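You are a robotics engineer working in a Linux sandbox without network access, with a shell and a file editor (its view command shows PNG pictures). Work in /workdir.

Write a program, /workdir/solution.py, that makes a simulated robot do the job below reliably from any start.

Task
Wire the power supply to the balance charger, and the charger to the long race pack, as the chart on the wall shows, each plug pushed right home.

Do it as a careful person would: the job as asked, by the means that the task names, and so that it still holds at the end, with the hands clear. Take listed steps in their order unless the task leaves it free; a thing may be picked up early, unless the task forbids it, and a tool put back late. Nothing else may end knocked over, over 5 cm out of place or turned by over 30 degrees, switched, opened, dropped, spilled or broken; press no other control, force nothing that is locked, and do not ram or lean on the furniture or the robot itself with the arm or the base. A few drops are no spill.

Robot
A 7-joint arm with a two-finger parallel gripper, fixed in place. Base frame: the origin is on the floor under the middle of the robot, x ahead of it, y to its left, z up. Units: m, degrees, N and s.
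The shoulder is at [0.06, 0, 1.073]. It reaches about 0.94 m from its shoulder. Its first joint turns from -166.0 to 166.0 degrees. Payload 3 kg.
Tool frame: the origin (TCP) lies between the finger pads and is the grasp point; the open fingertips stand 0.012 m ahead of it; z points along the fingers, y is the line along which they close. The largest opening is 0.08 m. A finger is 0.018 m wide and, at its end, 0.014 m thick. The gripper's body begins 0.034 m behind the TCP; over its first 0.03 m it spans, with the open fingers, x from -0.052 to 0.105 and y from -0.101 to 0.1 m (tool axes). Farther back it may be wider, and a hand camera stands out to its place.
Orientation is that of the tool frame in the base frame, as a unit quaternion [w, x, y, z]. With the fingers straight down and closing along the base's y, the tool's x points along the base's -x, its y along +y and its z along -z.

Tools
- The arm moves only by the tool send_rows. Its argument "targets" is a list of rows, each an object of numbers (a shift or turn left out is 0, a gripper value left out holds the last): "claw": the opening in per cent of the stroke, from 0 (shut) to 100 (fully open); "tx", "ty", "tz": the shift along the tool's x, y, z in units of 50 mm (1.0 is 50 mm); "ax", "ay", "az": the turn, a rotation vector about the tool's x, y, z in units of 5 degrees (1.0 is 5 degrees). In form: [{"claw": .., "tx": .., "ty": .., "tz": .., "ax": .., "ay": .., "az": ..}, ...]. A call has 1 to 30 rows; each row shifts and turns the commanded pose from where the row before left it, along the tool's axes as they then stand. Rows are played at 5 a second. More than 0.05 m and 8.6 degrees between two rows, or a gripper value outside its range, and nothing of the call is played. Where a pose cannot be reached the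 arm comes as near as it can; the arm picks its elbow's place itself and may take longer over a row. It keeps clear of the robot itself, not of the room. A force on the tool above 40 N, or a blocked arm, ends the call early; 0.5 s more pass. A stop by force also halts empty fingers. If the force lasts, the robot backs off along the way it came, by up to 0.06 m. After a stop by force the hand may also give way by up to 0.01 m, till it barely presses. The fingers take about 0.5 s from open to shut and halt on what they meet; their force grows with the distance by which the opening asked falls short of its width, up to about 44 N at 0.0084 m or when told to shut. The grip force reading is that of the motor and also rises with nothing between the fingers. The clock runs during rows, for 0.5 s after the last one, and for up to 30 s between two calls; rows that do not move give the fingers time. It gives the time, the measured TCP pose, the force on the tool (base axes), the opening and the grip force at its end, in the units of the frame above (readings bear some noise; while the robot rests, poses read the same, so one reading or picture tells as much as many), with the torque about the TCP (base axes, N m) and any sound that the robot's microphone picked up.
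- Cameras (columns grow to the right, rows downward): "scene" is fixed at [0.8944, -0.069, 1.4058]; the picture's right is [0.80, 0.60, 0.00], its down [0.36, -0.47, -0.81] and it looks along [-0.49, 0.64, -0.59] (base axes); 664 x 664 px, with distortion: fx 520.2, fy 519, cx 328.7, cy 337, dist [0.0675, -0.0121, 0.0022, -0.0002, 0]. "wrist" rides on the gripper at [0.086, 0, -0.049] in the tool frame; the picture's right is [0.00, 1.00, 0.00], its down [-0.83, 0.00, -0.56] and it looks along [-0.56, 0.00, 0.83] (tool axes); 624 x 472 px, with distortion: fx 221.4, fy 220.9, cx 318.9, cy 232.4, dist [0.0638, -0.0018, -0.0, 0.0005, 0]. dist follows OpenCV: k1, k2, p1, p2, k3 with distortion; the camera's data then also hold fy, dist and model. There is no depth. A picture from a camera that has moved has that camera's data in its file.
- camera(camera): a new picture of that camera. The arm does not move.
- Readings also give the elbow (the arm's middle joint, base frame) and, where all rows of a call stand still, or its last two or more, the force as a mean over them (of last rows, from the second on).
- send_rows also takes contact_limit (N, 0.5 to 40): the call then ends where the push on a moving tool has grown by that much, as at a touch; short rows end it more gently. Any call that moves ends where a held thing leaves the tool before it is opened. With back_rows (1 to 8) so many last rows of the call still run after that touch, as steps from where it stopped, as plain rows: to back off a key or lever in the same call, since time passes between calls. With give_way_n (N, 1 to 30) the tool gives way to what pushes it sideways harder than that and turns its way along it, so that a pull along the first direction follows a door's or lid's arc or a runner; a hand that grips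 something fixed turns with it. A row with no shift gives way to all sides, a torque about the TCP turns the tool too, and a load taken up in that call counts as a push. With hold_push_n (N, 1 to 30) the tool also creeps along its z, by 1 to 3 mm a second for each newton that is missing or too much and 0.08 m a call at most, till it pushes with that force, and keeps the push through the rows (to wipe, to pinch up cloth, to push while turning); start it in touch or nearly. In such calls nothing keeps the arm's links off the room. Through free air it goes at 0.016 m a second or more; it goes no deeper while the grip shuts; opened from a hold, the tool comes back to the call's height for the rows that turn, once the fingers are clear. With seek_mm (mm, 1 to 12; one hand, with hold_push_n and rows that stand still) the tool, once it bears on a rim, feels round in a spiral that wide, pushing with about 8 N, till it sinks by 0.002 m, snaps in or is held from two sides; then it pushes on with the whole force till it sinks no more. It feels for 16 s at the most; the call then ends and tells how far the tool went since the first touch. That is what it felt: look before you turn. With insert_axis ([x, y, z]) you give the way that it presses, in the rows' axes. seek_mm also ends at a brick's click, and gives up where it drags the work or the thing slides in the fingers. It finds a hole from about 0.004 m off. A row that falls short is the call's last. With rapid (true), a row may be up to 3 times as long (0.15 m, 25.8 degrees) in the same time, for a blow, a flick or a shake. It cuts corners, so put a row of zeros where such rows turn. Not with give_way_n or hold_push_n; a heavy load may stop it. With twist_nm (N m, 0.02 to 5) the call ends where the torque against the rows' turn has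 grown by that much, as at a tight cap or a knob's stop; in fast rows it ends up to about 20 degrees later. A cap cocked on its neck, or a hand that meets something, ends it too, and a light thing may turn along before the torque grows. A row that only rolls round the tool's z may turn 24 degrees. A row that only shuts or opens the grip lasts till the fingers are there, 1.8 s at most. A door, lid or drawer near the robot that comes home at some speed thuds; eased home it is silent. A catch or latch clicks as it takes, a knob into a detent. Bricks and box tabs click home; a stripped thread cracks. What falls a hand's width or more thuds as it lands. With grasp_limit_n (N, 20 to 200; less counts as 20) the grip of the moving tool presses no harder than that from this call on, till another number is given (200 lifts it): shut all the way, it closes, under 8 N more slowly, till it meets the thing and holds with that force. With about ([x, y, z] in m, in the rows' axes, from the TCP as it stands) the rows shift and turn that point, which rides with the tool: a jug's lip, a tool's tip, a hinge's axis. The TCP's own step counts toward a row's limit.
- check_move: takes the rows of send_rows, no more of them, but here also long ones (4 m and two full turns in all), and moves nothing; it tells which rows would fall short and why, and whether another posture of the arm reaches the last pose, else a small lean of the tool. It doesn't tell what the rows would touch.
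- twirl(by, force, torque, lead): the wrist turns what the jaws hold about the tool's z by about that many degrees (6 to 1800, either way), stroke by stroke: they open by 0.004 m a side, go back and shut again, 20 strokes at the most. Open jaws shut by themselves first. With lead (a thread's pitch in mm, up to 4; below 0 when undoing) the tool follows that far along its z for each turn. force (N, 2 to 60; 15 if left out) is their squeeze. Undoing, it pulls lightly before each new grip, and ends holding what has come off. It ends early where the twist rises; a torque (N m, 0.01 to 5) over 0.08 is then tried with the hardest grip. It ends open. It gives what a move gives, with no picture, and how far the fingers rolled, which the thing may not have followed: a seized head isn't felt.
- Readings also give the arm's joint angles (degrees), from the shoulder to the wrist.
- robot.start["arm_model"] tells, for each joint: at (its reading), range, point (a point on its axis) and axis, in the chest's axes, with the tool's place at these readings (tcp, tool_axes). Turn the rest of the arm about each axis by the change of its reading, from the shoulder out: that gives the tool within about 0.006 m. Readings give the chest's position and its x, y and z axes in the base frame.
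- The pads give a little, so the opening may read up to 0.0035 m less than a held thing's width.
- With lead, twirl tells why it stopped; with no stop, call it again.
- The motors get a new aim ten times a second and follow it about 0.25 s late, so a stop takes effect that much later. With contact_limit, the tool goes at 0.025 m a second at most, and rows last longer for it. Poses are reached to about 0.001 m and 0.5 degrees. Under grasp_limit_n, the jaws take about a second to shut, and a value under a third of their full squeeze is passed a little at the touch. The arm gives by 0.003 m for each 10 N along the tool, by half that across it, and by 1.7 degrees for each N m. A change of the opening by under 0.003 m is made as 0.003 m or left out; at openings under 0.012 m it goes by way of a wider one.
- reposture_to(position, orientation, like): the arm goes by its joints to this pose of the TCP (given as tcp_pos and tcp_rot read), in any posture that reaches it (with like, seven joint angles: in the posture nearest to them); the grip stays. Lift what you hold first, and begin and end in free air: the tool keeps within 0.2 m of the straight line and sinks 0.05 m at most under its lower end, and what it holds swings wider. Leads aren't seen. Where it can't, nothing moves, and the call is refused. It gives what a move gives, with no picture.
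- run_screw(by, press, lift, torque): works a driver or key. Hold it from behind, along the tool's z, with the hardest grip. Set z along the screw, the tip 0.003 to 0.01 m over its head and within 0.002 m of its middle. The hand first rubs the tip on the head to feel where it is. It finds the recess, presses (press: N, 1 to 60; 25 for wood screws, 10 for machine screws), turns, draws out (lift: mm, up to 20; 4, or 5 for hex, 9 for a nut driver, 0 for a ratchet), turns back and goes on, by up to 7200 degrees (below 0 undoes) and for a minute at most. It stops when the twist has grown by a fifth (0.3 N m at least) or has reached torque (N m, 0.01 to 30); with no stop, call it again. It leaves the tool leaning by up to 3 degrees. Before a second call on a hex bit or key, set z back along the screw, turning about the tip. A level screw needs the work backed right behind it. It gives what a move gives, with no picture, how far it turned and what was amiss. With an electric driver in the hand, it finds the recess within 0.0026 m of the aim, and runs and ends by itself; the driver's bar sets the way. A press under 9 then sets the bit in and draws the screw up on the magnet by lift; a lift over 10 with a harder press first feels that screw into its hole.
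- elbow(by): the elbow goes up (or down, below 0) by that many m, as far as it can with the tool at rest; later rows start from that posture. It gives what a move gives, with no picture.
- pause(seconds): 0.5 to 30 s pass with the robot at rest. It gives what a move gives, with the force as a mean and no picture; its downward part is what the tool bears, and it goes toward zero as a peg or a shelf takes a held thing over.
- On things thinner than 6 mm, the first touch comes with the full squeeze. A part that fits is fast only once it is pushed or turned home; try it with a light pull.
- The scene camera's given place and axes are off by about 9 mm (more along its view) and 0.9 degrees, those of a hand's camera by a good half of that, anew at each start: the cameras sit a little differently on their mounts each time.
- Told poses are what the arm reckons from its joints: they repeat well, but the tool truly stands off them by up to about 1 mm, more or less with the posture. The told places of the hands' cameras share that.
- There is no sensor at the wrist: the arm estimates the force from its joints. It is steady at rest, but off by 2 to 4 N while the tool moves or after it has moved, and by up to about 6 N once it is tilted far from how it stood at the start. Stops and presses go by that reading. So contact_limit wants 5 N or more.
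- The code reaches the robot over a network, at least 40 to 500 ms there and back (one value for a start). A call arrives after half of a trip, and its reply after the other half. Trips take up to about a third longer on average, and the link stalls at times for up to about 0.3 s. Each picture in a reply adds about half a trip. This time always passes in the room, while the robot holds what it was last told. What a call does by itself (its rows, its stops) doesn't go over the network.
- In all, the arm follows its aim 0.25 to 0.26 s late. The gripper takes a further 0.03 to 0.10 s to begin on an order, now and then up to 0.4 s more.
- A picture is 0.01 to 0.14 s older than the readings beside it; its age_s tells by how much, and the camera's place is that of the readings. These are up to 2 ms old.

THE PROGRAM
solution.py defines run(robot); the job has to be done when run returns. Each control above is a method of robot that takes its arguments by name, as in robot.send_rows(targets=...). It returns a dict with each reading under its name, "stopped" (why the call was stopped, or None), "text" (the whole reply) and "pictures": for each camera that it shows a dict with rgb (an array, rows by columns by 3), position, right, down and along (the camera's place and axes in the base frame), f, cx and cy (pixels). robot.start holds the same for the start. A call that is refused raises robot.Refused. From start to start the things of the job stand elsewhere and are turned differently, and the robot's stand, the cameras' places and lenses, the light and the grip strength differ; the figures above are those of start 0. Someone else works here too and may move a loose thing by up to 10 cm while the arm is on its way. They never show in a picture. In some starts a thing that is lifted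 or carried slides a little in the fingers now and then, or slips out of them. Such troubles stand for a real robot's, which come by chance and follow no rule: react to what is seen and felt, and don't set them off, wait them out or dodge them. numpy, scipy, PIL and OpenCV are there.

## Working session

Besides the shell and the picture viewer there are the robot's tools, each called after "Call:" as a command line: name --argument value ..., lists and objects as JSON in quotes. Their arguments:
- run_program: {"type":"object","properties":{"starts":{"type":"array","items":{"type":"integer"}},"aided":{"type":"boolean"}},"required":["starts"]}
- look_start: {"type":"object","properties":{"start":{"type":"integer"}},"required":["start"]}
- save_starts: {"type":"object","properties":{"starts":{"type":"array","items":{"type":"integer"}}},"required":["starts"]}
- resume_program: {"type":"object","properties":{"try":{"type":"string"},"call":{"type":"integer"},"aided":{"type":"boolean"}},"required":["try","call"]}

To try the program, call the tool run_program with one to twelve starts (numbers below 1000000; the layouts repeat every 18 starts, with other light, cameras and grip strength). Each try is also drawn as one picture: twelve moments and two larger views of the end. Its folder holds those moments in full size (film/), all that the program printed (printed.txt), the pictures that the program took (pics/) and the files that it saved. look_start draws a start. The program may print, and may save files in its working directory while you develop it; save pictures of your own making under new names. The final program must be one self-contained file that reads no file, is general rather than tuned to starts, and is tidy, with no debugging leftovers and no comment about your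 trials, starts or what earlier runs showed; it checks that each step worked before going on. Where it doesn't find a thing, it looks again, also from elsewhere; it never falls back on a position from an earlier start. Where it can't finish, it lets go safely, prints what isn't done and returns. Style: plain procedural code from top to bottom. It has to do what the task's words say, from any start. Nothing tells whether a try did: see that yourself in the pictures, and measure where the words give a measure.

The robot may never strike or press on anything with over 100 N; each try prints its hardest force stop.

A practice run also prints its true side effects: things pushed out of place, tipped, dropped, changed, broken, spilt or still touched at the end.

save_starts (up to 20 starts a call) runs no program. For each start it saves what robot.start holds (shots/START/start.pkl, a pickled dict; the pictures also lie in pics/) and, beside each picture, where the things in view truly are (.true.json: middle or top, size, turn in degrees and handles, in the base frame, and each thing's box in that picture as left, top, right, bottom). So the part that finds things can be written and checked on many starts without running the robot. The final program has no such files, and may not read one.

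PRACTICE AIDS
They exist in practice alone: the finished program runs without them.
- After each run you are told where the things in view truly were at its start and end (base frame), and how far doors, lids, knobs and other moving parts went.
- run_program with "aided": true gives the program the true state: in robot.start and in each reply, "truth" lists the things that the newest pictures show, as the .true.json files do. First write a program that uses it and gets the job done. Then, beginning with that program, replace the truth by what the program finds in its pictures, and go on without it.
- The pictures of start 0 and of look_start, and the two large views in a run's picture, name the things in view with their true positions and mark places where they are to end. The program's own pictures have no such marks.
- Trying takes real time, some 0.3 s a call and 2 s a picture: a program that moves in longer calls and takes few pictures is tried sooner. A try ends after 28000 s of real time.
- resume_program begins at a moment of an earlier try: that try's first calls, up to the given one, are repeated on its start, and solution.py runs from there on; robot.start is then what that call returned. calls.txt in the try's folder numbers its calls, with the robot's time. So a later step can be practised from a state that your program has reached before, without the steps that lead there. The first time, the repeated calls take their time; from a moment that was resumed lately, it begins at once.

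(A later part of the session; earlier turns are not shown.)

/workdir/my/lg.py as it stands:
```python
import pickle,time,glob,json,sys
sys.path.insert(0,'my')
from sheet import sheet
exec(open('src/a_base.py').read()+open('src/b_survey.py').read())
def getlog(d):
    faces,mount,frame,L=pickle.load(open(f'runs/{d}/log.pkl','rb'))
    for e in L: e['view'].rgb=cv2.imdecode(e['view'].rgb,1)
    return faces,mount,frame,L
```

Call:
run_program --starts '[54,58,61,66,69,64]' --aided true

```text
start 54: the program ran to its end; ended at 1799 s after 836 calls; force stops 1, the hardest at 40 N; side effects: none; picture: runs/027_start54/film.png
truly, at the start (base frame, m): red charging lead middle [0.129, 0.648, 0.753]; red lead plug middle [0.158, 0.759, 0.755], turned -37.0 degrees; red lead plug middle [0.226, 0.708, 0.755], turned -37.0 degrees; black charging lead middle [0.187, 0.458, 0.751]; black lead plug middle [0.261, 0.544, 0.755], turned -62.0 degrees; black lead plug middle [0.3, 0.47, 0.755], turned -62.0 degrees; red charging lead middle [0.358, 0.414, 0.753]; red lead plug middle [0.347, 0.528, 0.755], turned -16.0 degrees; red lead plug middle [0.428, 0.505, 0.755], turned -16.0 degrees; white charging lead middle [0.505, 0.354, 0.753]; white lead plug middle [0.554, 0.453, 0.755], turned -48.0 degrees; white lead plug middle [0.61, 0.391, 0.755], turned -48.0 degrees; black charging lead middle [0.438, 0.273, 0.753]; black lead plug middle [0.528, 0.343, 0.756], turned -74.0 degrees; black lead plug middle [0.552, 0.262, 0.755], turned -74.0 degrees
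truly, at the end (base frame, m): red charging lead middle [0.25, 0.649, 0.771]; red lead plug middle [0.268, 0.77, 0.792], turned -45.0 degrees; red lead plug middle [0.376, 0.662, 0.792], turned -45.0 degrees; black charging lead middle [0.276, 0.622, 0.773]; black lead plug middle [0.296, 0.741, 0.792], turned -45.0 degrees; black lead plug middle [0.403, 0.635, 0.792], turned -45.0 degrees; red charging lead middle [0.45, 0.457, 0.773]; red lead plug middle [0.451, 0.586, 0.792], turned -45.0 degrees; red lead plug middle [0.586, 0.451, 0.792], turned -45.0 degrees; white charging lead middle [0.492, 0.407, 0.77]; white lead plug middle [0.502, 0.531, 0.792], turned -45.0 degrees; white lead plug middle [0.615, 0.417, 0.792], turned -45.0 degrees; black charging lead middle [0.505, 0.416, 0.78]; black lead plug middle [0.478, 0.56, 0.792], turned -45.0 degrees; black lead plug middle [0.649, 0.388, 0.792], turned -45.0 degrees; laundry basket middle [0.792, 0.106, 0.795], turned 45.0 degrees
All five leads are plugged in as the chart shows.

start 58: the program ran to its end; ended at 2999 s after 1313 calls; force stops 6, the hardest at 40 N; side effects: none; picture: runs/027_start58/film.png
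truly, at the start (base frame, m): red charging lead middle [0.416, 0.511, 0.753]; red lead plug middle [0.516, 0.566, 0.755], turned -83.0 degrees; red lead plug middle [0.526, 0.482, 0.755], turned -83.0 degrees; black charging lead middle [0.438, 0.408, 0.753]; black lead plug middle [0.55, 0.388, 0.755], turned -122.0 degrees; black lead plug middle [0.506, 0.316, 0.755], turned -122.0 degrees; red charging lead middle [0.388, 0.17, 0.753]; red lead plug middle [0.484, 0.232, 0.755], turned -79.0 degrees; red lead plug middle [0.5, 0.149, 0.755], turned -79.0 degrees; white charging lead middle [0.379, 0.066, 0.753]; white lead plug middle [0.474, 0.112, 0.755], turned -90.0 degrees; white lead plug middle [0.489, 0.028, 0.755], turned -87.0 degrees; black charging lead middle [0.37, 0.044, 0.753]; black lead plug middle [0.483, 0.062, 0.755], turned -102.0 degrees; black lead plug middle [0.463, -0.02, 0.755], turned -103.0 degrees; teal club t-shirt middle [0.463, -0.393, 0.798], its own corners (two of the hem, then the upper outer ends) [[0.471, -0.487, 0.757], [0.444, -0.383, 0.756], [0.592, -0.473, 0.766], [0.403, -0.462, 0.755]], the middle of its top edge [0.495, -0.282, 0.758], 12% lying open
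truly, at the end (base frame, m): red charging lead middle [0.476, 0.363, 0.763]; red lead plug middle [0.569, 0.456, 0.755], turned -68.0 degrees; red lead plug middle [0.583, 0.302, 0.792], turned -90.0 degrees; black charging lead middle [0.485, 0.341, 0.771]; black lead plug middle [0.583, 0.415, 0.792], turned -90.0 degrees; black lead plug middle [0.583, 0.264, 0.792], turned -90.0 degrees; red charging lead middle [0.332, 0.168, 0.753]; red lead plug middle [0.449, 0.177, 0.755], turned -101.0 degrees; red lead plug middle [0.423, 0.134, 0.755], turned -87.0 degrees; white charging lead middle [0.293, 0.082, 0.75]; white lead plug middle [0.402, 0.074, 0.755], turned -108.0 degrees; white lead plug middle [0.381, 0.034, 0.755], turned -102.0 degrees; black charging lead middle [0.329, -0.044, 0.752]; black lead plug middle [0.438, 0.011, 0.755], turned -79.0 degrees; black lead plug middle [0.413, -0.103, 0.756], turned -133.0 degrees; teal club t-shirt middle [0.463, -0.393, 0.798], its own corners (two of the hem, then the upper outer ends) [[0.471, -0.487, 0.757], [0.444, -0.383, 0.756], [0.592, -0.473, 0.766], [0.403, -0.462, 0.755]], the middle of its top edge [0.495, -0.282, 0.758], 12% lying open
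Not finished: too many attempts failed. Sockets without a plug: supply +, charger OUT +, pack +, charger BAL, pack BAL, charger OUT -, pack -.

start 61: the program ran to its end; ended at 3066 s after 1295 calls; force stops 3, the hardest at 40 N; side effects: none; picture: runs/027_start61/film.png
truly, at the start (base frame, m): red charging lead middle [0.126, 0.64, 0.753]; red lead plug middle [0.151, 0.752, 0.755], turned -34.0 degrees; red lead plug middle [0.22, 0.704, 0.755], turned -34.0 degrees; black charging lead middle [0.219, 0.514, 0.753]; black lead plug middle [0.273, 0.614, 0.755], turned -50.0 degrees; black lead plug middle [0.327, 0.549, 0.755], turned -50.0 degrees; red charging lead middle [0.357, 0.381, 0.753]; red lead plug middle [0.388, 0.491, 0.755], turned -37.0 degrees; red lead plug middle [0.455, 0.44, 0.755], turned -37.0 degrees; white charging lead middle [0.549, 0.295, 0.753]; white lead plug middle [0.561, 0.399, 0.755], turned -30.0 degrees; white lead plug middle [0.634, 0.357, 0.755], turned -30.0 degrees; black charging lead middle [0.398, 0.26, 0.752]; black lead plug middle [0.481, 0.338, 0.755], turned -69.0 degrees; black lead plug middle [0.512, 0.259, 0.755], turned -69.0 degrees
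truly, at the end (base frame, m): red charging lead middle [0.294, 0.591, 0.763]; red lead plug middle [0.296, 0.721, 0.755], turned -23.0 degrees; red lead plug middle [0.411, 0.626, 0.792], turned -45.0 degrees; black charging lead middle [0.315, 0.583, 0.772]; black lead plug middle [0.331, 0.706, 0.792], turned -45.0 degrees; black lead plug middle [0.438, 0.599, 0.792], turned -45.0 degrees; red charging lead middle [0.317, 0.351, 0.752]; red lead plug middle [0.433, 0.377, 0.755], turned -91.0 degrees; red lead plug middle [0.411, 0.329, 0.755], turned -80.0 degrees; white charging lead middle [0.466, 0.151, 0.749]; white lead plug middle [0.517, 0.241, 0.755], turned -51.0 degrees; white lead plug middle [0.544, 0.197, 0.755], turned -32.0 degrees; black charging lead middle [0.377, 0.233, 0.748]; black lead plug middle [0.449, 0.3, 0.755], turned -67.0 degrees; black lead plug middle [0.487, 0.27, 0.755], turned -55.0 degrees
Not finished: too many attempts failed. Sockets without a plug: supply +, charger OUT +, pack +, charger BAL, pack BAL, charger OUT -, pack -.

start 66: the program ran to its end; ended at 1552 s after 809 calls; force stops 0; side effects: none; picture: runs/027_start66/film.png
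truly, at the start (base frame, m): red charging lead middle [-0.008, 0.654, 0.753]; red lead plug middle [0.074, 0.732, 0.755], turned -68.0 degrees; red lead plug middle [0.106, 0.654, 0.755], turned -68.0 degrees; black charging lead middle [0.21, 0.534, 0.753]; black lead plug middle [0.216, 0.647, 0.755], turned -25.0 degrees; black lead plug middle [0.292, 0.612, 0.755], turned -25.0 degrees; red charging lead middle [0.275, 0.414, 0.753]; red lead plug middle [0.312, 0.522, 0.755], turned -41.0 degrees; red lead plug middle [0.376, 0.467, 0.755], turned -41.0 degrees; white charging lead middle [0.413, 0.289, 0.752]; white lead plug middle [0.431, 0.39, 0.755], turned -23.0 degrees; white lead plug middle [0.508, 0.357, 0.755], turned -23.0 degrees; black charging lead middle [0.434, 0.192, 0.752]; black lead plug middle [0.48, 0.296, 0.755], turned -45.0 degrees; black lead plug middle [0.539, 0.237, 0.755], turned -45.0 degrees
truly, at the end (base frame, m): red charging lead middle [0.217, 0.61, 0.772]; red lead plug middle [0.232, 0.734, 0.792], turned -45.0 degrees; red lead plug middle [0.34, 0.626, 0.792], turned -45.0 degrees; black charging lead middle [0.248, 0.58, 0.77]; black lead plug middle [0.26, 0.706, 0.792], turned -45.0 degrees; black lead plug middle [0.367, 0.599, 0.792], turned -45.0 degrees; red charging lead middle [0.416, 0.418, 0.774]; red lead plug middle [0.415, 0.551, 0.792], turned -45.0 degrees; red lead plug middle [0.55, 0.416, 0.792], turned -45.0 degrees; white charging lead middle [0.451, 0.379, 0.771]; white lead plug middle [0.467, 0.495, 0.792], turned -45.0 degrees; white lead plug middle [0.58, 0.382, 0.792], turned -45.0 degrees; black charging lead middle [0.47, 0.38, 0.78]; black lead plug middle [0.442, 0.524, 0.792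], turned -45.0 degrees; black lead plug middle [0.614, 0.352, 0.792], turned -45.0 degrees; laundry basket middle [0.757, 0.071, 0.795], turned 45.0 degrees
All five leads are plugged in as the chart shows.

start 69: the program ran to its end; ended at 2971 s after 1307 calls; force stops 1, the hardest at 40 N; side effects: none; picture: runs/027_start69/film.png
truly, at the start (base frame, m): red charging lead middle [-0.09, 0.624, 0.752]; red lead plug middle [-0.008, 0.703, 0.755], turned -68.0 degrees; red lead plug middle [0.024, 0.625, 0.755], turned -68.0 degrees; black charging lead middle [0.096, 0.611, 0.753]; black lead plug middle [0.191, 0.673, 0.755], turned -79.0 degrees; black lead plug middle [0.208, 0.59, 0.755], turned -79.0 degrees; red charging lead middle [0.243, 0.439, 0.753]; red lead plug middle [0.276, 0.548, 0.755], turned -39.0 degrees; red lead plug middle [0.342, 0.496, 0.755], turned -39.0 degrees; white charging lead middle [0.348, 0.309, 0.753]; white lead plug middle [0.375, 0.417, 0.755], turned -36.0 degrees; white lead plug middle [0.442, 0.367, 0.755], turned -36.0 degrees; black charging lead middle [0.303, 0.216, 0.752]; black lead plug middle [0.347, 0.32, 0.756], turned -45.0 degrees; black lead plug middle [0.408, 0.262, 0.755], turned -45.0 degrees
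truly, at the end (base frame, m): red charging lead middle [0.152, 0.592, 0.763]; red lead plug middle [0.27, 0.626, 0.792], turned -45.0 degrees; black charging lead middle [0.173, 0.584, 0.771]; black lead plug middle [0.297, 0.599, 0.792], turned -45.0 degrees; red charging lead middle [0.164, 0.402, 0.753]; red lead plug middle [0.288, 0.439, 0.755], turned -85.0 degrees; red lead plug middle [0.247, 0.368, 0.755], turned -77.0 degrees; white charging lead middle [0.326, 0.281, 0.753]; white lead plug middle [0.394, 0.381, 0.755], turned -52.0 degrees; white lead plug middle [0.425, 0.302, 0.755], turned -58.0 degrees; black charging lead middle [0.254, 0.224, 0.748]; black lead plug middle [0.277, 0.356, 0.755], turned -29.0 degrees; black lead plug middle [0.387, 0.213, 0.755], turned -77.0 degrees
Not finished: too many attempts failed. Sockets without a plug: supply +, charger OUT +, pack +, charger BAL, pack BAL, charger OUT -, pack -.

start 64: the program ran to its end; ended at 2763 s after 1345 calls; force stops 5, the hardest at 40 N; side effects: none; picture: runs/027_start64/film.png
truly, at the start (base frame, m): red charging lead middle [0.065, 0.674, 0.753]; red lead plug middle [0.07, 0.787, 0.755], turned -24.0 degrees; red lead plug middle [0.147, 0.753, 0.755], turned -24.0 degrees; black charging lead middle [0.187, 0.588, 0.753]; black lead plug middle [0.231, 0.693, 0.755], turned -44.0 degrees; black lead plug middle [0.291, 0.634, 0.755], turned -44.0 degrees; red charging lead middle [0.226, 0.442, 0.754]; red lead plug middle [0.268, 0.552, 0.755], turned -39.0 degrees; red lead plug middle [0.317, 0.496, 0.755], turned -36.0 degrees; white charging lead middle [0.276, 0.375, 0.753]; white lead plug middle [0.344, 0.452, 0.755],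 turned -64.0 degrees; white lead plug middle [0.39, 0.392, 0.755], turned -63.0 degrees; black charging lead middle [0.492, 0.212, 0.753]; black lead plug middle [0.519, 0.323, 0.755], turned -35.0 degrees; black lead plug middle [0.588, 0.274, 0.755], turned -35.0 degrees
truly, at the end (base frame, m): red charging lead middle [0.19, 0.623, 0.763]; red lead plug middle [0.195, 0.75, 0.755], turned -25.0 degrees; red lead plug middle [0.305, 0.662, 0.792], turned -45.0 degrees; black charging lead middle [0.209, 0.618, 0.772]; black lead plug middle [0.225, 0.741, 0.792], turned -45.0 degrees; black lead plug middle [0.332, 0.635, 0.792], turned -45.0 degrees; red charging lead middle [0.106, 0.438, 0.748]; red lead plug middle [0.175, 0.53, 0.755], turned -49.0 degrees; red lead plug middle [0.207, 0.472, 0.755], turned -54.0 degrees; white charging lead middle [0.172, 0.36, 0.744]; white lead plug middle [0.201, 0.451, 0.756], turned -72.0 degrees; white lead plug middle [0.312, 0.357, 0.755], turned -77.0 degrees; black charging lead middle [0.391, 0.231, 0.753]; black lead plug middle [0.38, 0.327, 0.755], turned -14.0 degrees; black lead plug middle [0.407, 0.344, 0.755], turned 6.0 degrees; teal club t-shirt middle [0.711, 0.084, 0.798], its own corners (two of the hem, then the upper outer ends) [[0.783, 0.024, 0.757], [0.69, 0.078, 0.756], [0.859, 0.119, 0.766], [0.718, -0.007, 0.755]], the middle of its top edge [0.656, 0.186, 0.758], 12% lying open
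Not finished: too many attempts failed. Sockets without a plug: supply +, charger OUT +, pack +, charger BAL, pack BAL, charger OUT -, pack -.
```

```bash
cd /workdir; for d in runs/027_*; do echo -n "${d##*_} "; tail -1 $d/dev.txt | cut -c1-330; done; grep -A22 -m1 FAULTPULL runs/027_start58/dev.txt | cut -c1-150; for s in 54 66 61; do echo == $s; grep -A9 FAULTPULL runs/027_start$s/dev.txt | cut -c1-140; done; python3 my/seq.py "027_start58:7-11 027_start61:6-10 027_start64:8-12 027_start69:7-11 027_start54:7-11 027_start66:8-12" "y0=0.32,y1=-0.3,S=480"
```

```text
start54 END 10 real2488 R0 FAULTDROP LAY R0x dr0 R0 db4 db4 db1 B1 <pop> FAULTPULL B1 FELT db1 db1 B1 dw3 R2 FAULTDROP LAY R2x dr2 <pop> FAULTPULL R2 FELT dr2 R2 W3 W3 B4 B4 - FELT - FELT - FELT
start58 END 3 real3726 B1 FAULTDROP LAY B1x B1 dr2 dr0 R0 <pop> FAULTPULL R0 FELT db4 db4 UNTWIST db4 UNTWIST dw3 UNTWIST dr2 db4 db4 UNTWIST db4 db4 db4 dw3 db4 dw3 UNTWIST db4 db4 dr2 dr2 dr2 UNTWIST dr2 UNTWIST dr2 dr2 db4 db4 db4 db4 db4 db4 UNTWIST db4 db4 db4 UNTWIST db4 db4 db4 db4 db4 db4 NOTAKE db4 db4
start61 END 3 real3531 B1 FAULTDROP LAY B1x B1 R0 <pop> FAULTPULL R0 FELT db4 dw3 dw3 db4 db4 dw3 dw3 dw3 dr2 dr2 dr2 dw3 dw3 dw3 dw3 dw3 dr2 db4 db4 dr2 dr2 dr2 NOTAKE dr2 dr2 dr2 dr2 dr2 dr2 dr2 dr2 dr2 dr2 dr2 dr2 dr2 dr2 dr2 dr2 dr2 dr2
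start64 END 3 real3538 db1 dr2 - - - B1 FAULTDROP LAY B1x B1 R0 <pop> FAULTPULL R0 FELT dw3 dr2 dr2 MISSINGw MISSINGw dw3 dw3 dw3 dr2 db4 db4 db4 db4 db4 db4 db4 db4 db4 db4 db4 db4 db4 db4 db4 db4 db4 db4 db4 UNTWIST db4 db4 db4 db4 db4 db4 db4 UNTWIST db4 db4 db4 db4 db4
start66 END 10 real2251 db1 db4 dr2 B1 FAULTDROP LAY B1x B1 R0 <pop> FAULTPULL R0 FELT db4 dw3 dr0 R0 W3 FAULTDROP LAY W3x dw3 <pop> FAULTPULL W3 FELT dw3 W3 R2 R2 B4 B4 - FELT - FELT - FELT
start69 END 3 real3576 db1 dr2 UNTWIST B1 FAULTDROP LAY B1x B1 R0 <pop> FAULTPULL R0 FELT db4 dw3 dw3 dw3 db4 dw3 dw3 dr2 UNTWIST db4 dw3 db4 db4 db4 dw3 dw3 dw3 db4 dr2 dw3 dw3 dw3 dw3 dw3 db4 UNTWIST db4 dr2 dw3 dw3 dw3 dr2 dr2 dr2 dr2 dr2 dr2 UNTWIST dr2 dr2 dr2
  FAULTPULL
  R0 ('supply', '+')
  FELT ('supply', '+') False
MAP 8 t580 real103 r0:8 r2:5 b1:13<0 b4:5 w3:8<4 min0.57 LOST {('supply', '+')}
  order r0 b4 w3 r2 ready False []
  take True dz1.2 t612 p-190,-223,15 tilt8.0 w2.6 F-0,-1,8 j-75,-13 
  db4 at -189,-223,14,-9 to -218,-231,14 room8.1 gain0.2
MAP 9 t639 real43 r0:7 r2:5 b1:13<0 b4:16 w3:7<4 min0.60 
  order r0 b4 w3 r2 ready False []
    stop t673 p-200,-231,15 tilt7.4 w2.2 F2,-0,4 j-26,-11 row 2: the force on the tool passe
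  take True dz1.1 t673 p-200,-231,15 tilt7.4 w2.2 F2,-0,4 j-26,-11 row 2: the force on the tool passe
    stop t681 p-229,-230,71 tilt7.4 w12.2 F0,1,1 j-54,3 row 2: the arm was blocked (arm ne
  db4 at -200,-231,14,-19 to -230,-231,14 room7.6 gain0.1
    stop t704 p-180,160,149 tilt-15.1 w12.2 F-1,0,1 j-67,86 SHORT
  UNTWIST t704 p-180,160,149 tilt-15.1 w12.2 F-1,0,1 j-67,86 SHORT -> t708 p-130,160,260 tilt8.0 w12.2 F0,1,3 j-3,49 
MAP 10 t712 real42 r0:7 r2:5 b1:13<0 b4:21<3 w3:8 min0.60 
  order r0 w3 b4 r2 ready False []
  take True dz0.3 t744 p-137,-320,15 tilt7.8 w11.0 F0,1,5 j30,-6 
    stop t749 p-228,-319,21 tilt7.6 w9.6 F1,0,2 j24,-17 row 6: the force on the tool chang
  db4 at -138,-320,14,-13 to -228,-320,14 room16.2 gain0.2
  UNTWIST t756 p-228,-320,115 tilt7.7 w16.6 F1,-0,2 j134,-25  -> t760 p-130,-319,260 tilt8.0 w16.6 F1,-0,2 j1,40 
MAP 11 t778 real41 r0:7 r2:5 b1:13<0 b4:16 w3:8<4 min0.60 
  order r0 b4 w3 r2 ready False []
== 54
  FAULTPULL
  B1 ('supply', '-')
  FELT ('supply', '-') False
MAP 10 t721 real100 r0:9 r2:4 b1:9<0 b4:20 w3:9 min0.44 LOST {('supply', '-')}
  order b1 w3 r2 b4 ready False []
  take True dz-0.2 t760 p-111,54,13 tilt7.7 w2.0 F0,-1,0 j32,26 
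  db1 at -111,55,14,19 to -188,75,14 room5.8 gain1.1
MAP 11 t789 real48 r0:9<1 r2:5 b1:8 b4:18 w3:8 min0.58 
  order b1 w3 r2 b4 ready False []
  take True dz0.7 t818 p-178,44,14 tilt4.9 w2.5 F1,-0,0 j34,20 
--
  FAULTPULL
  R2 ('charger', 'OUT +')
  FELT ('charger', 'OUT +') False
MAP 18 t1297 real92 r0:9<1 r2:6 b1:11 b4:22<3 w3:8<4 min0.45 LOST {('charger', 'OUT +')}
  order r2 b4 w3 ready False []
  take True dz-0.0 t1327 p-116,-166,13 tilt8.0 w2.5 F0,-1,1 j38,18 
  dr2 at -116,-165,14,12 to -184,-147,14 room13.4 gain1.7
MAP 19 t1357 real59 r0:9<1 r2:7 b1:11 b4:23<3 w3:8<2 min0.49 
  order r2 w3 b4 ready True ['-127,-129,6,55,0 room31 leaves50 skew0']
  take True dz-0.5 t1389 p-137,-144,14 tilt4.7 w10.9 F0,-0,1 j39,21 
--
END 10 real2488 R0 FAULTDROP LAY R0x dr0 R0 db4 db4 db1 B1 <pop> FAULTPULL B1 FELT db1 db1 B1 dw3 R2 FAULTDROP LAY R2x dr2 <pop> FAULTPULL R
== 66
  FAULTPULL
  R0 ('supply', '+')
  FELT ('supply', '+') False
MAP 9 t601 real90 r0:7 r2:5 b1:12<0 b4:11 w3:9 min0.58 LOST {('supply', '+')}
  order r0 w3 r2 b4 ready False []
  take True dz0.5 t628 p-188,-436,14 tilt7.2 w2.2 F1,-1,4 j25,11 
  db4 at -189,-435,14,27 to -189,-395,14 room13.8 gain0.0
MAP 10 t653 real44 r0:7 r2:5 b1:12<0 b4:10 w3:9 min0.60 
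  order r0 w3 r2 b4 ready False []
  take True dz0.7 t684 p-125,-321,14 tilt7.8 w2.2 F-2,1,4 j8,8 
--
  FAULTPULL
  W3 ('pack', 'BAL')
  FELT ('pack', 'BAL') False
MAP 17 t1105 real69 r0:8 r2:4 b1:12<0 b4:11 w3:12 min0.51 LOST {('pack', 'BAL')}
  order w3 r2 b4 ready False []
  take True dz0.7 t1135 p-95,-294,14 tilt5.9 w2.9 F1,1,1 j-13,14 
  dw3 at -95,-294,14,-43 to -153,-309,14 room12.8 gain1.3
MAP 18 t1161 real33 r0:8 r2:5 b1:12<0 b4:10 w3:10 min0.60 
  order w3 r2 b4 ready True ['-79,-355,6,319,0 room13 leaves50 skew15']
  take True dz-0.2 t1184 p-92,-343,14 tilt7.3 w11.2 F1,2,1 j-8,12 
--
END 10 real2251 db1 db4 dr2 B1 FAULTDROP LAY B1x B1 R0 <pop> FAULTPULL R0 FELT db4 dw3 dr0 R0 W3 FAULTDROP LAY W3x dw3 <pop> FAULTPULL W3 FE
== 61
  FAULTPULL
  R0 ('supply', '+')
  FELT ('supply', '+') False
MAP 6 t497 real88 r0:8 r2:5 b1:13<0 b4:10 w3:10 min0.55 LOST {('supply', '+')}
  order r0 w3 r2 b4 ready False []
  take True dz0.8 t524 p-272,-206,14 tilt7.2 w2.4 F-1,-3,5 j-24,-2 
  db4 at -271,-205,14,-25 to -323,-175,14 room9.8 gain1.1
MAP 7 t559 real60 r0:7 r2:5 b1:12<0 b4:15 w3:9 min0.60 
  order r0 w3 r2 b4 ready False []
  take True dz0.8 t598 p-178,-362,14 tilt2.1 w2.7 F1,1,4 j21,17 
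--
END 3 real3531 B1 FAULTDROP LAY B1x B1 R0 <pop> FAULTPULL R0 FELT db4 dw3 dw3 db4 db4 dw3 dw3 dw3 dr2 dr2 dr2 dw3 dw3 dw3 dw3 dw3 dr2 db4 db
```

View /workdir/my/z.png

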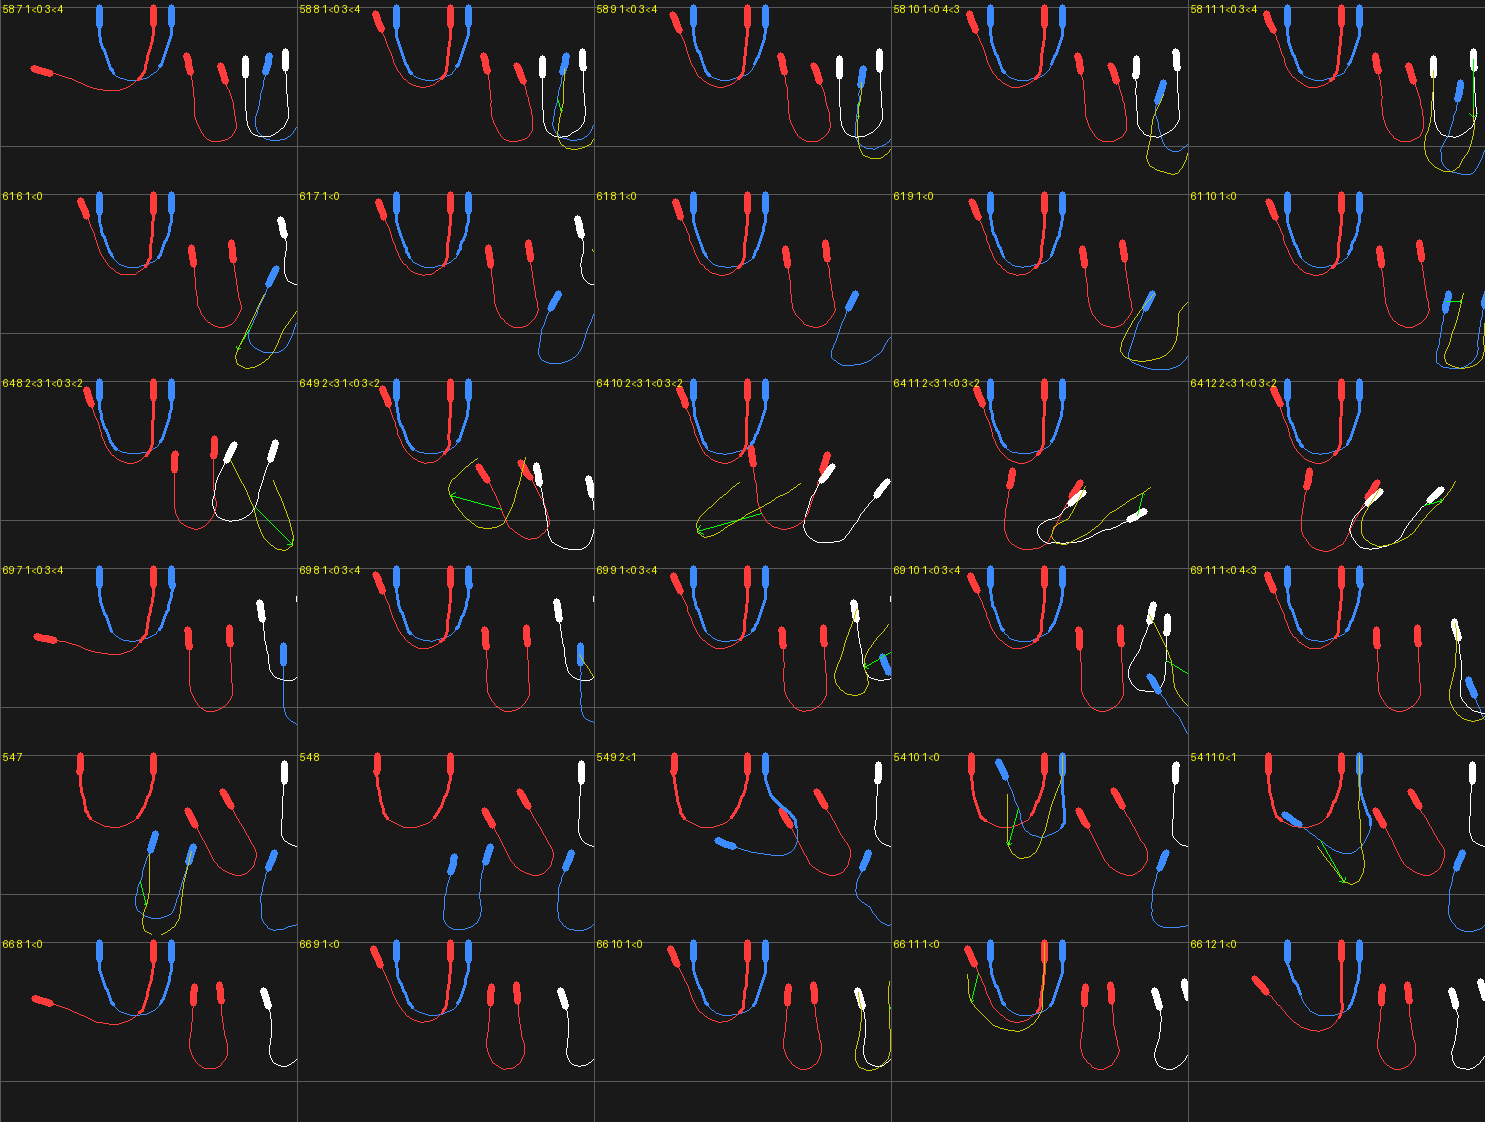

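```bash
cd /workdir && wc -l src/*.py && cat my/mk.sh && cat src/a_base.py
```

```text
  254 src/a_base.py
  182 src/b_survey.py
  276 src/c_map.py
  314 src/d_plan.py
  271 src/e_act.py
   93 src/x_aided.py
   92 src/x_dev.py
   23 src/y_fault.py
 1505 total
cd /workdir; cat src/a_base.py src/b_survey.py src/c_map.py src/d_plan.py src/e_act.py > my/clean.py
if [ "$1" = dev ]; then cat my/clean.py src/x_dev.py > solution.py; else cp my/clean.py solution.py; fi
python3 -c "import solution"
"""Wire the supply to the charger, and the charger to the pack, as the wall chart shows.

The hand camera measures the ten sockets and, with them, its own mounting. Before every move the
program maps the five leads anew. It drags a lead aside where one is in the way; else it takes the
plug that is due, looks at how it sits in the fingers, and pushes it into its socket until it snaps
home. Lengths are in m and angles in radians, unless other units are named.
"""
from contextlib import suppress
from itertools import combinations, permutations
from types import SimpleNamespace

import cv2
import numpy as np
from scipy import ndimage
from scipy.optimize import least_squares
from scipy.spatial import cKDTree
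from scipy.spatial.transform import Rotation

UP = np.array([0.0, 0.0, 1.0])
SHOULDER = np.array([0.06, 0.0, 1.073])
WRIST_LENGTH = 0.207
WRIST_REACH = (0.27, 0.787)
BENCH_GUESS = 0.75
BENCH_DEPTH = 0.29
SOCKET_HEIGHT = 0.042
SOCKET_RADIUS = 0.009

# Along each face, from its first socket to the right: the sockets, and the ends of the housing.
# "beside" is roughly how far that first socket lies from the charger's.
DEVICES = {
    "charger": dict(sockets={"IN +": (0.0, "red"), "IN -": (0.038, "black"), "OUT +": (0.106, "red"),
                             "OUT -": (0.144, "black"), "BAL": (0.182, "white")},
                    ends=(-0.021, 0.206), height=0.078, proud=0.0, beside=0.0),
    "supply": dict(sockets={"+": (0.0, "red"), "-": (0.040, "black")},
                   ends=(-0.088, 0.069), height=0.084, proud=0.0, beside=-0.153),
    "pack": dict(sockets={"+": (0.0, "red"), "BAL": (0.045, "white"), "-": (0.090, "black")},
                 ends=(-0.032, 0.122), height=0.072, proud=0.006, beside=0.297),
}

# Places of the hand camera for the survey: along the faces, before them, height, swing and tilt in degrees.
SURVEY_VIEWS = ((0.37, 0.14, 0.17, -30, -15), (0.40, 0.10, 0.17, 80, 0), (0.34, 0.09, 0.13, 25, 30),
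                (0.21, 0.10, 0.17, 85, 0), (0.14, 0.12, 0.17, -25, -15), (0.07, 0.12, 0.12, 10, 30),
                (0.02, 0.10, 0.17, -80, 0), (-0.09, 0.09, 0.15, -30, 25), (-0.19, 0.10, 0.17, -75, 0),
                (-0.15, 0.12, 0.17, 30, -12))

# The leads. A plug's pose is (x, y, z of its nose, where the pin begins; yaw; pitch).
COLOURS = ("red", "black", "white")
PIN_LENGTH = {"red": 0.015, "black": 0.015, "white": 0.009}
PLUG_LENGTH = 0.036
PLUG_AXIS = 0.0055
CABLE_LENGTHS = (0.305, 0.35)
CABLE_STEP = 0.007
NODES = 23
GRIP_NODES = (1, NODES - 2)

# The map of the bench, in the bench's frame.
MAP_CORNER = np.array([-0.39, -0.555, -0.005])
MAP_CELL = np.array([0.0015, 0.0015, 0.0035])
MAP_SHAPE = (310, 630, 24)
MAP_VIEWS = ((-0.13, 0.20), (-0.25, 0.21), (-0.25, 0.06), (-0.13, 0.00), (-0.25, -0.10), (-0.13, -0.17),
             (-0.25, -0.27), (-0.13, -0.36), (-0.25, -0.43))

# The wiring of the chart, in two stages: the sockets that each lead joins, the left one first.
STAGES = (((("supply", "+"), ("charger", "IN +")), (("supply", "-"), ("charger", "IN -"))),
          ((("charger", "OUT +"), ("pack", "+")), (("charger", "BAL"), ("pack", "BAL")),
           (("charger", "OUT -"), ("pack", "-"))))
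LINKS = STAGES[0] + STAGES[1]

# Handling: the tilt of the fingers, heights of the tool point, and where on the bench the hand may work.
TILT = np.radians(8)
GRIP_HEIGHT = 0.0145
CARRY_HEIGHT = 0.074
DRAG_LIFT = 0.012
CLEAR_HEIGHT = 0.115
WORK_AREA = np.array([(-0.34, -0.50), (-0.04, 0.31)])
BENCH_RIGHT_END = -0.575


class GiveUp(Exception):
    """The job cannot be carried on safely."""


# ---------------------------------------------------------------- geometry

def heading(angle):
    return np.array([np.cos(angle), np.sin(angle), 0.0])


def wrap(angle):
    return (angle + np.pi) % (2 * np.pi) - np.pi


def ramp(value, low, high):
    return np.clip((value - low) / (high - low), 0, 1)


def respaced(line, count):
    """The line of points, or each of several, with count points instead."""
    size = line.shape[-2]
    return np.maximum(1 - abs(np.linspace(0, size - 1, count)[:, None] - np.arange(size)), 0) @ line


def rectangle_gap(along, across, back, front, half_width):
    """Distance from a rectangle in the plan; negative inside it."""
    along, across = np.maximum(back - along, along - front), abs(across) - half_width
    return np.hypot(np.maximum(along, 0), np.maximum(across, 0)) + np.minimum(np.maximum(along, across), 0)


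def hand_axes(yaw, tilt=TILT):
    """Tool axes with the fingers down, the camera behind them and the tips tilted forward by tilt."""
    level = np.column_stack([-heading(yaw), heading(yaw + np.pi / 2), -UP])
    return level @ Rotation.from_rotvec([0, -tilt, 0]).as_matrix()


# ---------------------------------------------------------------- moving

def tool_pose(job):
    """The measured pose of the tool in job.frame, the frame that all poses and views are kept in."""
    w, x, y, z = job.reading["tcp_rot"]
    origin, axes = job.frame
    return (job.reading["tcp_pos"] - origin) @ axes, axes.T @ Rotation.from_quat([x, y, z, w]).as_matrix()


def from_shoulder(job, places):
    """The level offsets of these places from the shoulder."""
    return (places + (job.frame[0] - SHOULDER) @ job.frame[1]) * (1, 1, 0)


def rows_between(start, end, step, turn=np.radians(8)):
    (p0, r0), (p1, r1) = start, end
    spin = Rotation.from_matrix(r0.T @ r1).as_rotvec()
    count = max(1, int(np.ceil(max(np.linalg.norm(p1 - p0) / step, np.linalg.norm(spin) / turn))))
    rows = []
    for i in range(count):
        axes = r0 @ Rotation.from_rotvec(spin * i / count).as_matrix()
        values = np.r_[axes.T @ (p1 - p0) / 0.05, np.degrees(spin) / 5] / count
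        rows.append(dict(zip(("tx", "ty", "tz", "ax", "ay", "az"), map(float, values))))
    return rows


def listen(job, reply):
    """Count the snaps of plugs that go home, and note the pop of one that comes out."""
    sounds = " ".join(line for line in reply["text"].split("\n") if line.startswith("heard"))
    job.snaps += "snap" in sounds
    if "pop" in sounds:
        job.popped, job.felt = True, set()
    return reply


def send(job, rows, **limits):
    """Play rows; False if a force ended them early or the arm fell short."""
    for i in range(0, len(rows), 30):
        job.reading = listen(job, job.robot.send_rows(targets=rows[i:i + 30], **limits))
        if job.reading["stopped"] or "out of reach" in job.reading["text"]:
            job.aim = tool_pose(job)
            return False
    return True


def travel(job, poses, step=0.04, opening=None, **limits):
    """Move through the poses and come to rest. False if the last one was not reached."""
    rows = []
    for start, end in zip([job.aim] + poses[:-1], poses):
        rows += rows_between(start, end, step)
    if opening is not None:
        rows[0]["claw"] = float(100 * opening / 0.08)
    if not send(job, rows + [dict(tx=0.0)], **limits):
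        return False
    reached = np.linalg.norm(tool_pose(job)[0] - poses[-1][0]) < 0.004
    job.aim = poses[-1] if reached else tool_pose(job)
    return reached


def move(job, position, axes=None, **options):
    return travel(job, [(np.array(position, float), job.aim[1] if axes is None else axes)], **options)


def untwist(job):
    """Bring the raised arm back to its usual posture if the wrist has turned over, as it may close to the stand."""
    origin, axes = job.frame
    orientation = np.roll(Rotation.from_matrix(axes @ hand_axes(0)).as_quat(), 1).tolist()
    for x, z in ((-0.13, 0.26), (-0.17, 0.22), (-0.10, 0.32), (-0.15, 0.36), (-0.12, 0.2), (-0.2, 0.3)):
        joints = job.reading["joint angles"]
        if abs(joints[4]) < 60 and joints[5] > 0:
            return
        place = origin + axes @ (x, job.aim[0][1], z)
        azimuth, yaw = np.degrees([np.arctan2(place[1], place[0]), np.arctan2(axes[1, 0], axes[0, 0])])
        with suppress(job.robot.Refused):
            job.reading = listen(job, job.robot.reposture_to(position=place.tolist(), orientation=orientation,
                                                             like=[azimuth, -20, 0, 150, 0, 45, azimuth - yaw]))
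            job.aim = tool_pose(job)


def set_opening(job, opening):
    send(job, [dict(claw=float(100 * opening / 0.08)), dict(tx=0.0), dict(tx=0.0)])
    return job.reading["grip_width"]


# ---------------------------------------------------------------- cameras

def as_view(picture):
    return SimpleNamespace(
        rgb=np.asarray(picture["rgb"]), position=np.array(picture["position"], float),
        axes=np.column_stack([picture["right"], picture["down"], picture["along"]]),
        focal=np.array([picture["f"], picture.get("fy", picture["f"])], float),
        centre=np.array([picture["cx"], picture["cy"]], float),
        dist=np.array(picture.get("dist", np.zeros(5)), float))


def remounted(view, mount):
    """The view with the camera shifted by mount[:3] and turned by mount[3:] in its own axes."""
    return SimpleNamespace(**{**vars(view), "position": view.position + view.axes @ mount[:3],
                              "axes": view.axes @ Rotation.from_rotvec(mount[3:]).as_matrix()})


def take_picture(job, camera="wrist"):
    view = as_view(listen(job, job.robot.camera(camera=camera))["pictures"][camera])
    origin, axes = job.frame
    view.position, view.axes = (view.position - origin) @ axes, axes.T @ view.axes
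    return view


def project(view, points):
    """Pixels of points; those behind the camera or far outside its field land off the picture."""
    local = (points - view.position) @ view.axes
    depth = np.maximum(local[..., 2], 1e-6)
    x, y = np.clip(local[..., 0] / depth, -2.5, 2.5), np.clip(local[..., 1] / depth, -2.5, 2.5)
    k1, k2, p1, p2, k3 = view.dist
    r2 = x * x + y * y
    bounded = np.minimum(r2, 4.0)
    gain = 1 + bounded * (k1 + bounded * (k2 + bounded * k3))
    bent = np.stack([x * gain + 2 * p1 * x * y + p2 * (r2 + 2 * x * x),
                     y * gain + 2 * p2 * x * y + p1 * (r2 + 2 * y * y)], -1)
    return np.where(local[..., 2:] > 1e-3, bent * view.focal + view.centre, -1000.0)


def sample(image, pixels, outside=0):
    pixels = pixels.astype(np.float32)
    return cv2.remap(image, pixels[..., 0], pixels[..., 1], cv2.INTER_LINEAR, borderValue=(outside,) * 4)


def plane_grid(origin, along_columns, along_rows, columns, rows):
    i, j = np.meshgrid(np.arange(columns), np.arange(rows))
    return origin + i[..., None] * along_columns + j[..., None] * along_rows


def camera_pose(job, place, yaw, tilt):
    """The tool pose that puts the hand camera at place, or as near to it as the arm reaches."""
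    axes = hand_axes(yaw, tilt)
    position = place - axes @ np.array([0.086, 0.0, -0.049])
    wrist = from_shoulder(job, position - WRIST_LENGTH * axes[:, 2])
    return position - wrist * max(1 - WRIST_REACH[1] / np.linalg.norm(wrist), 0), axes
```

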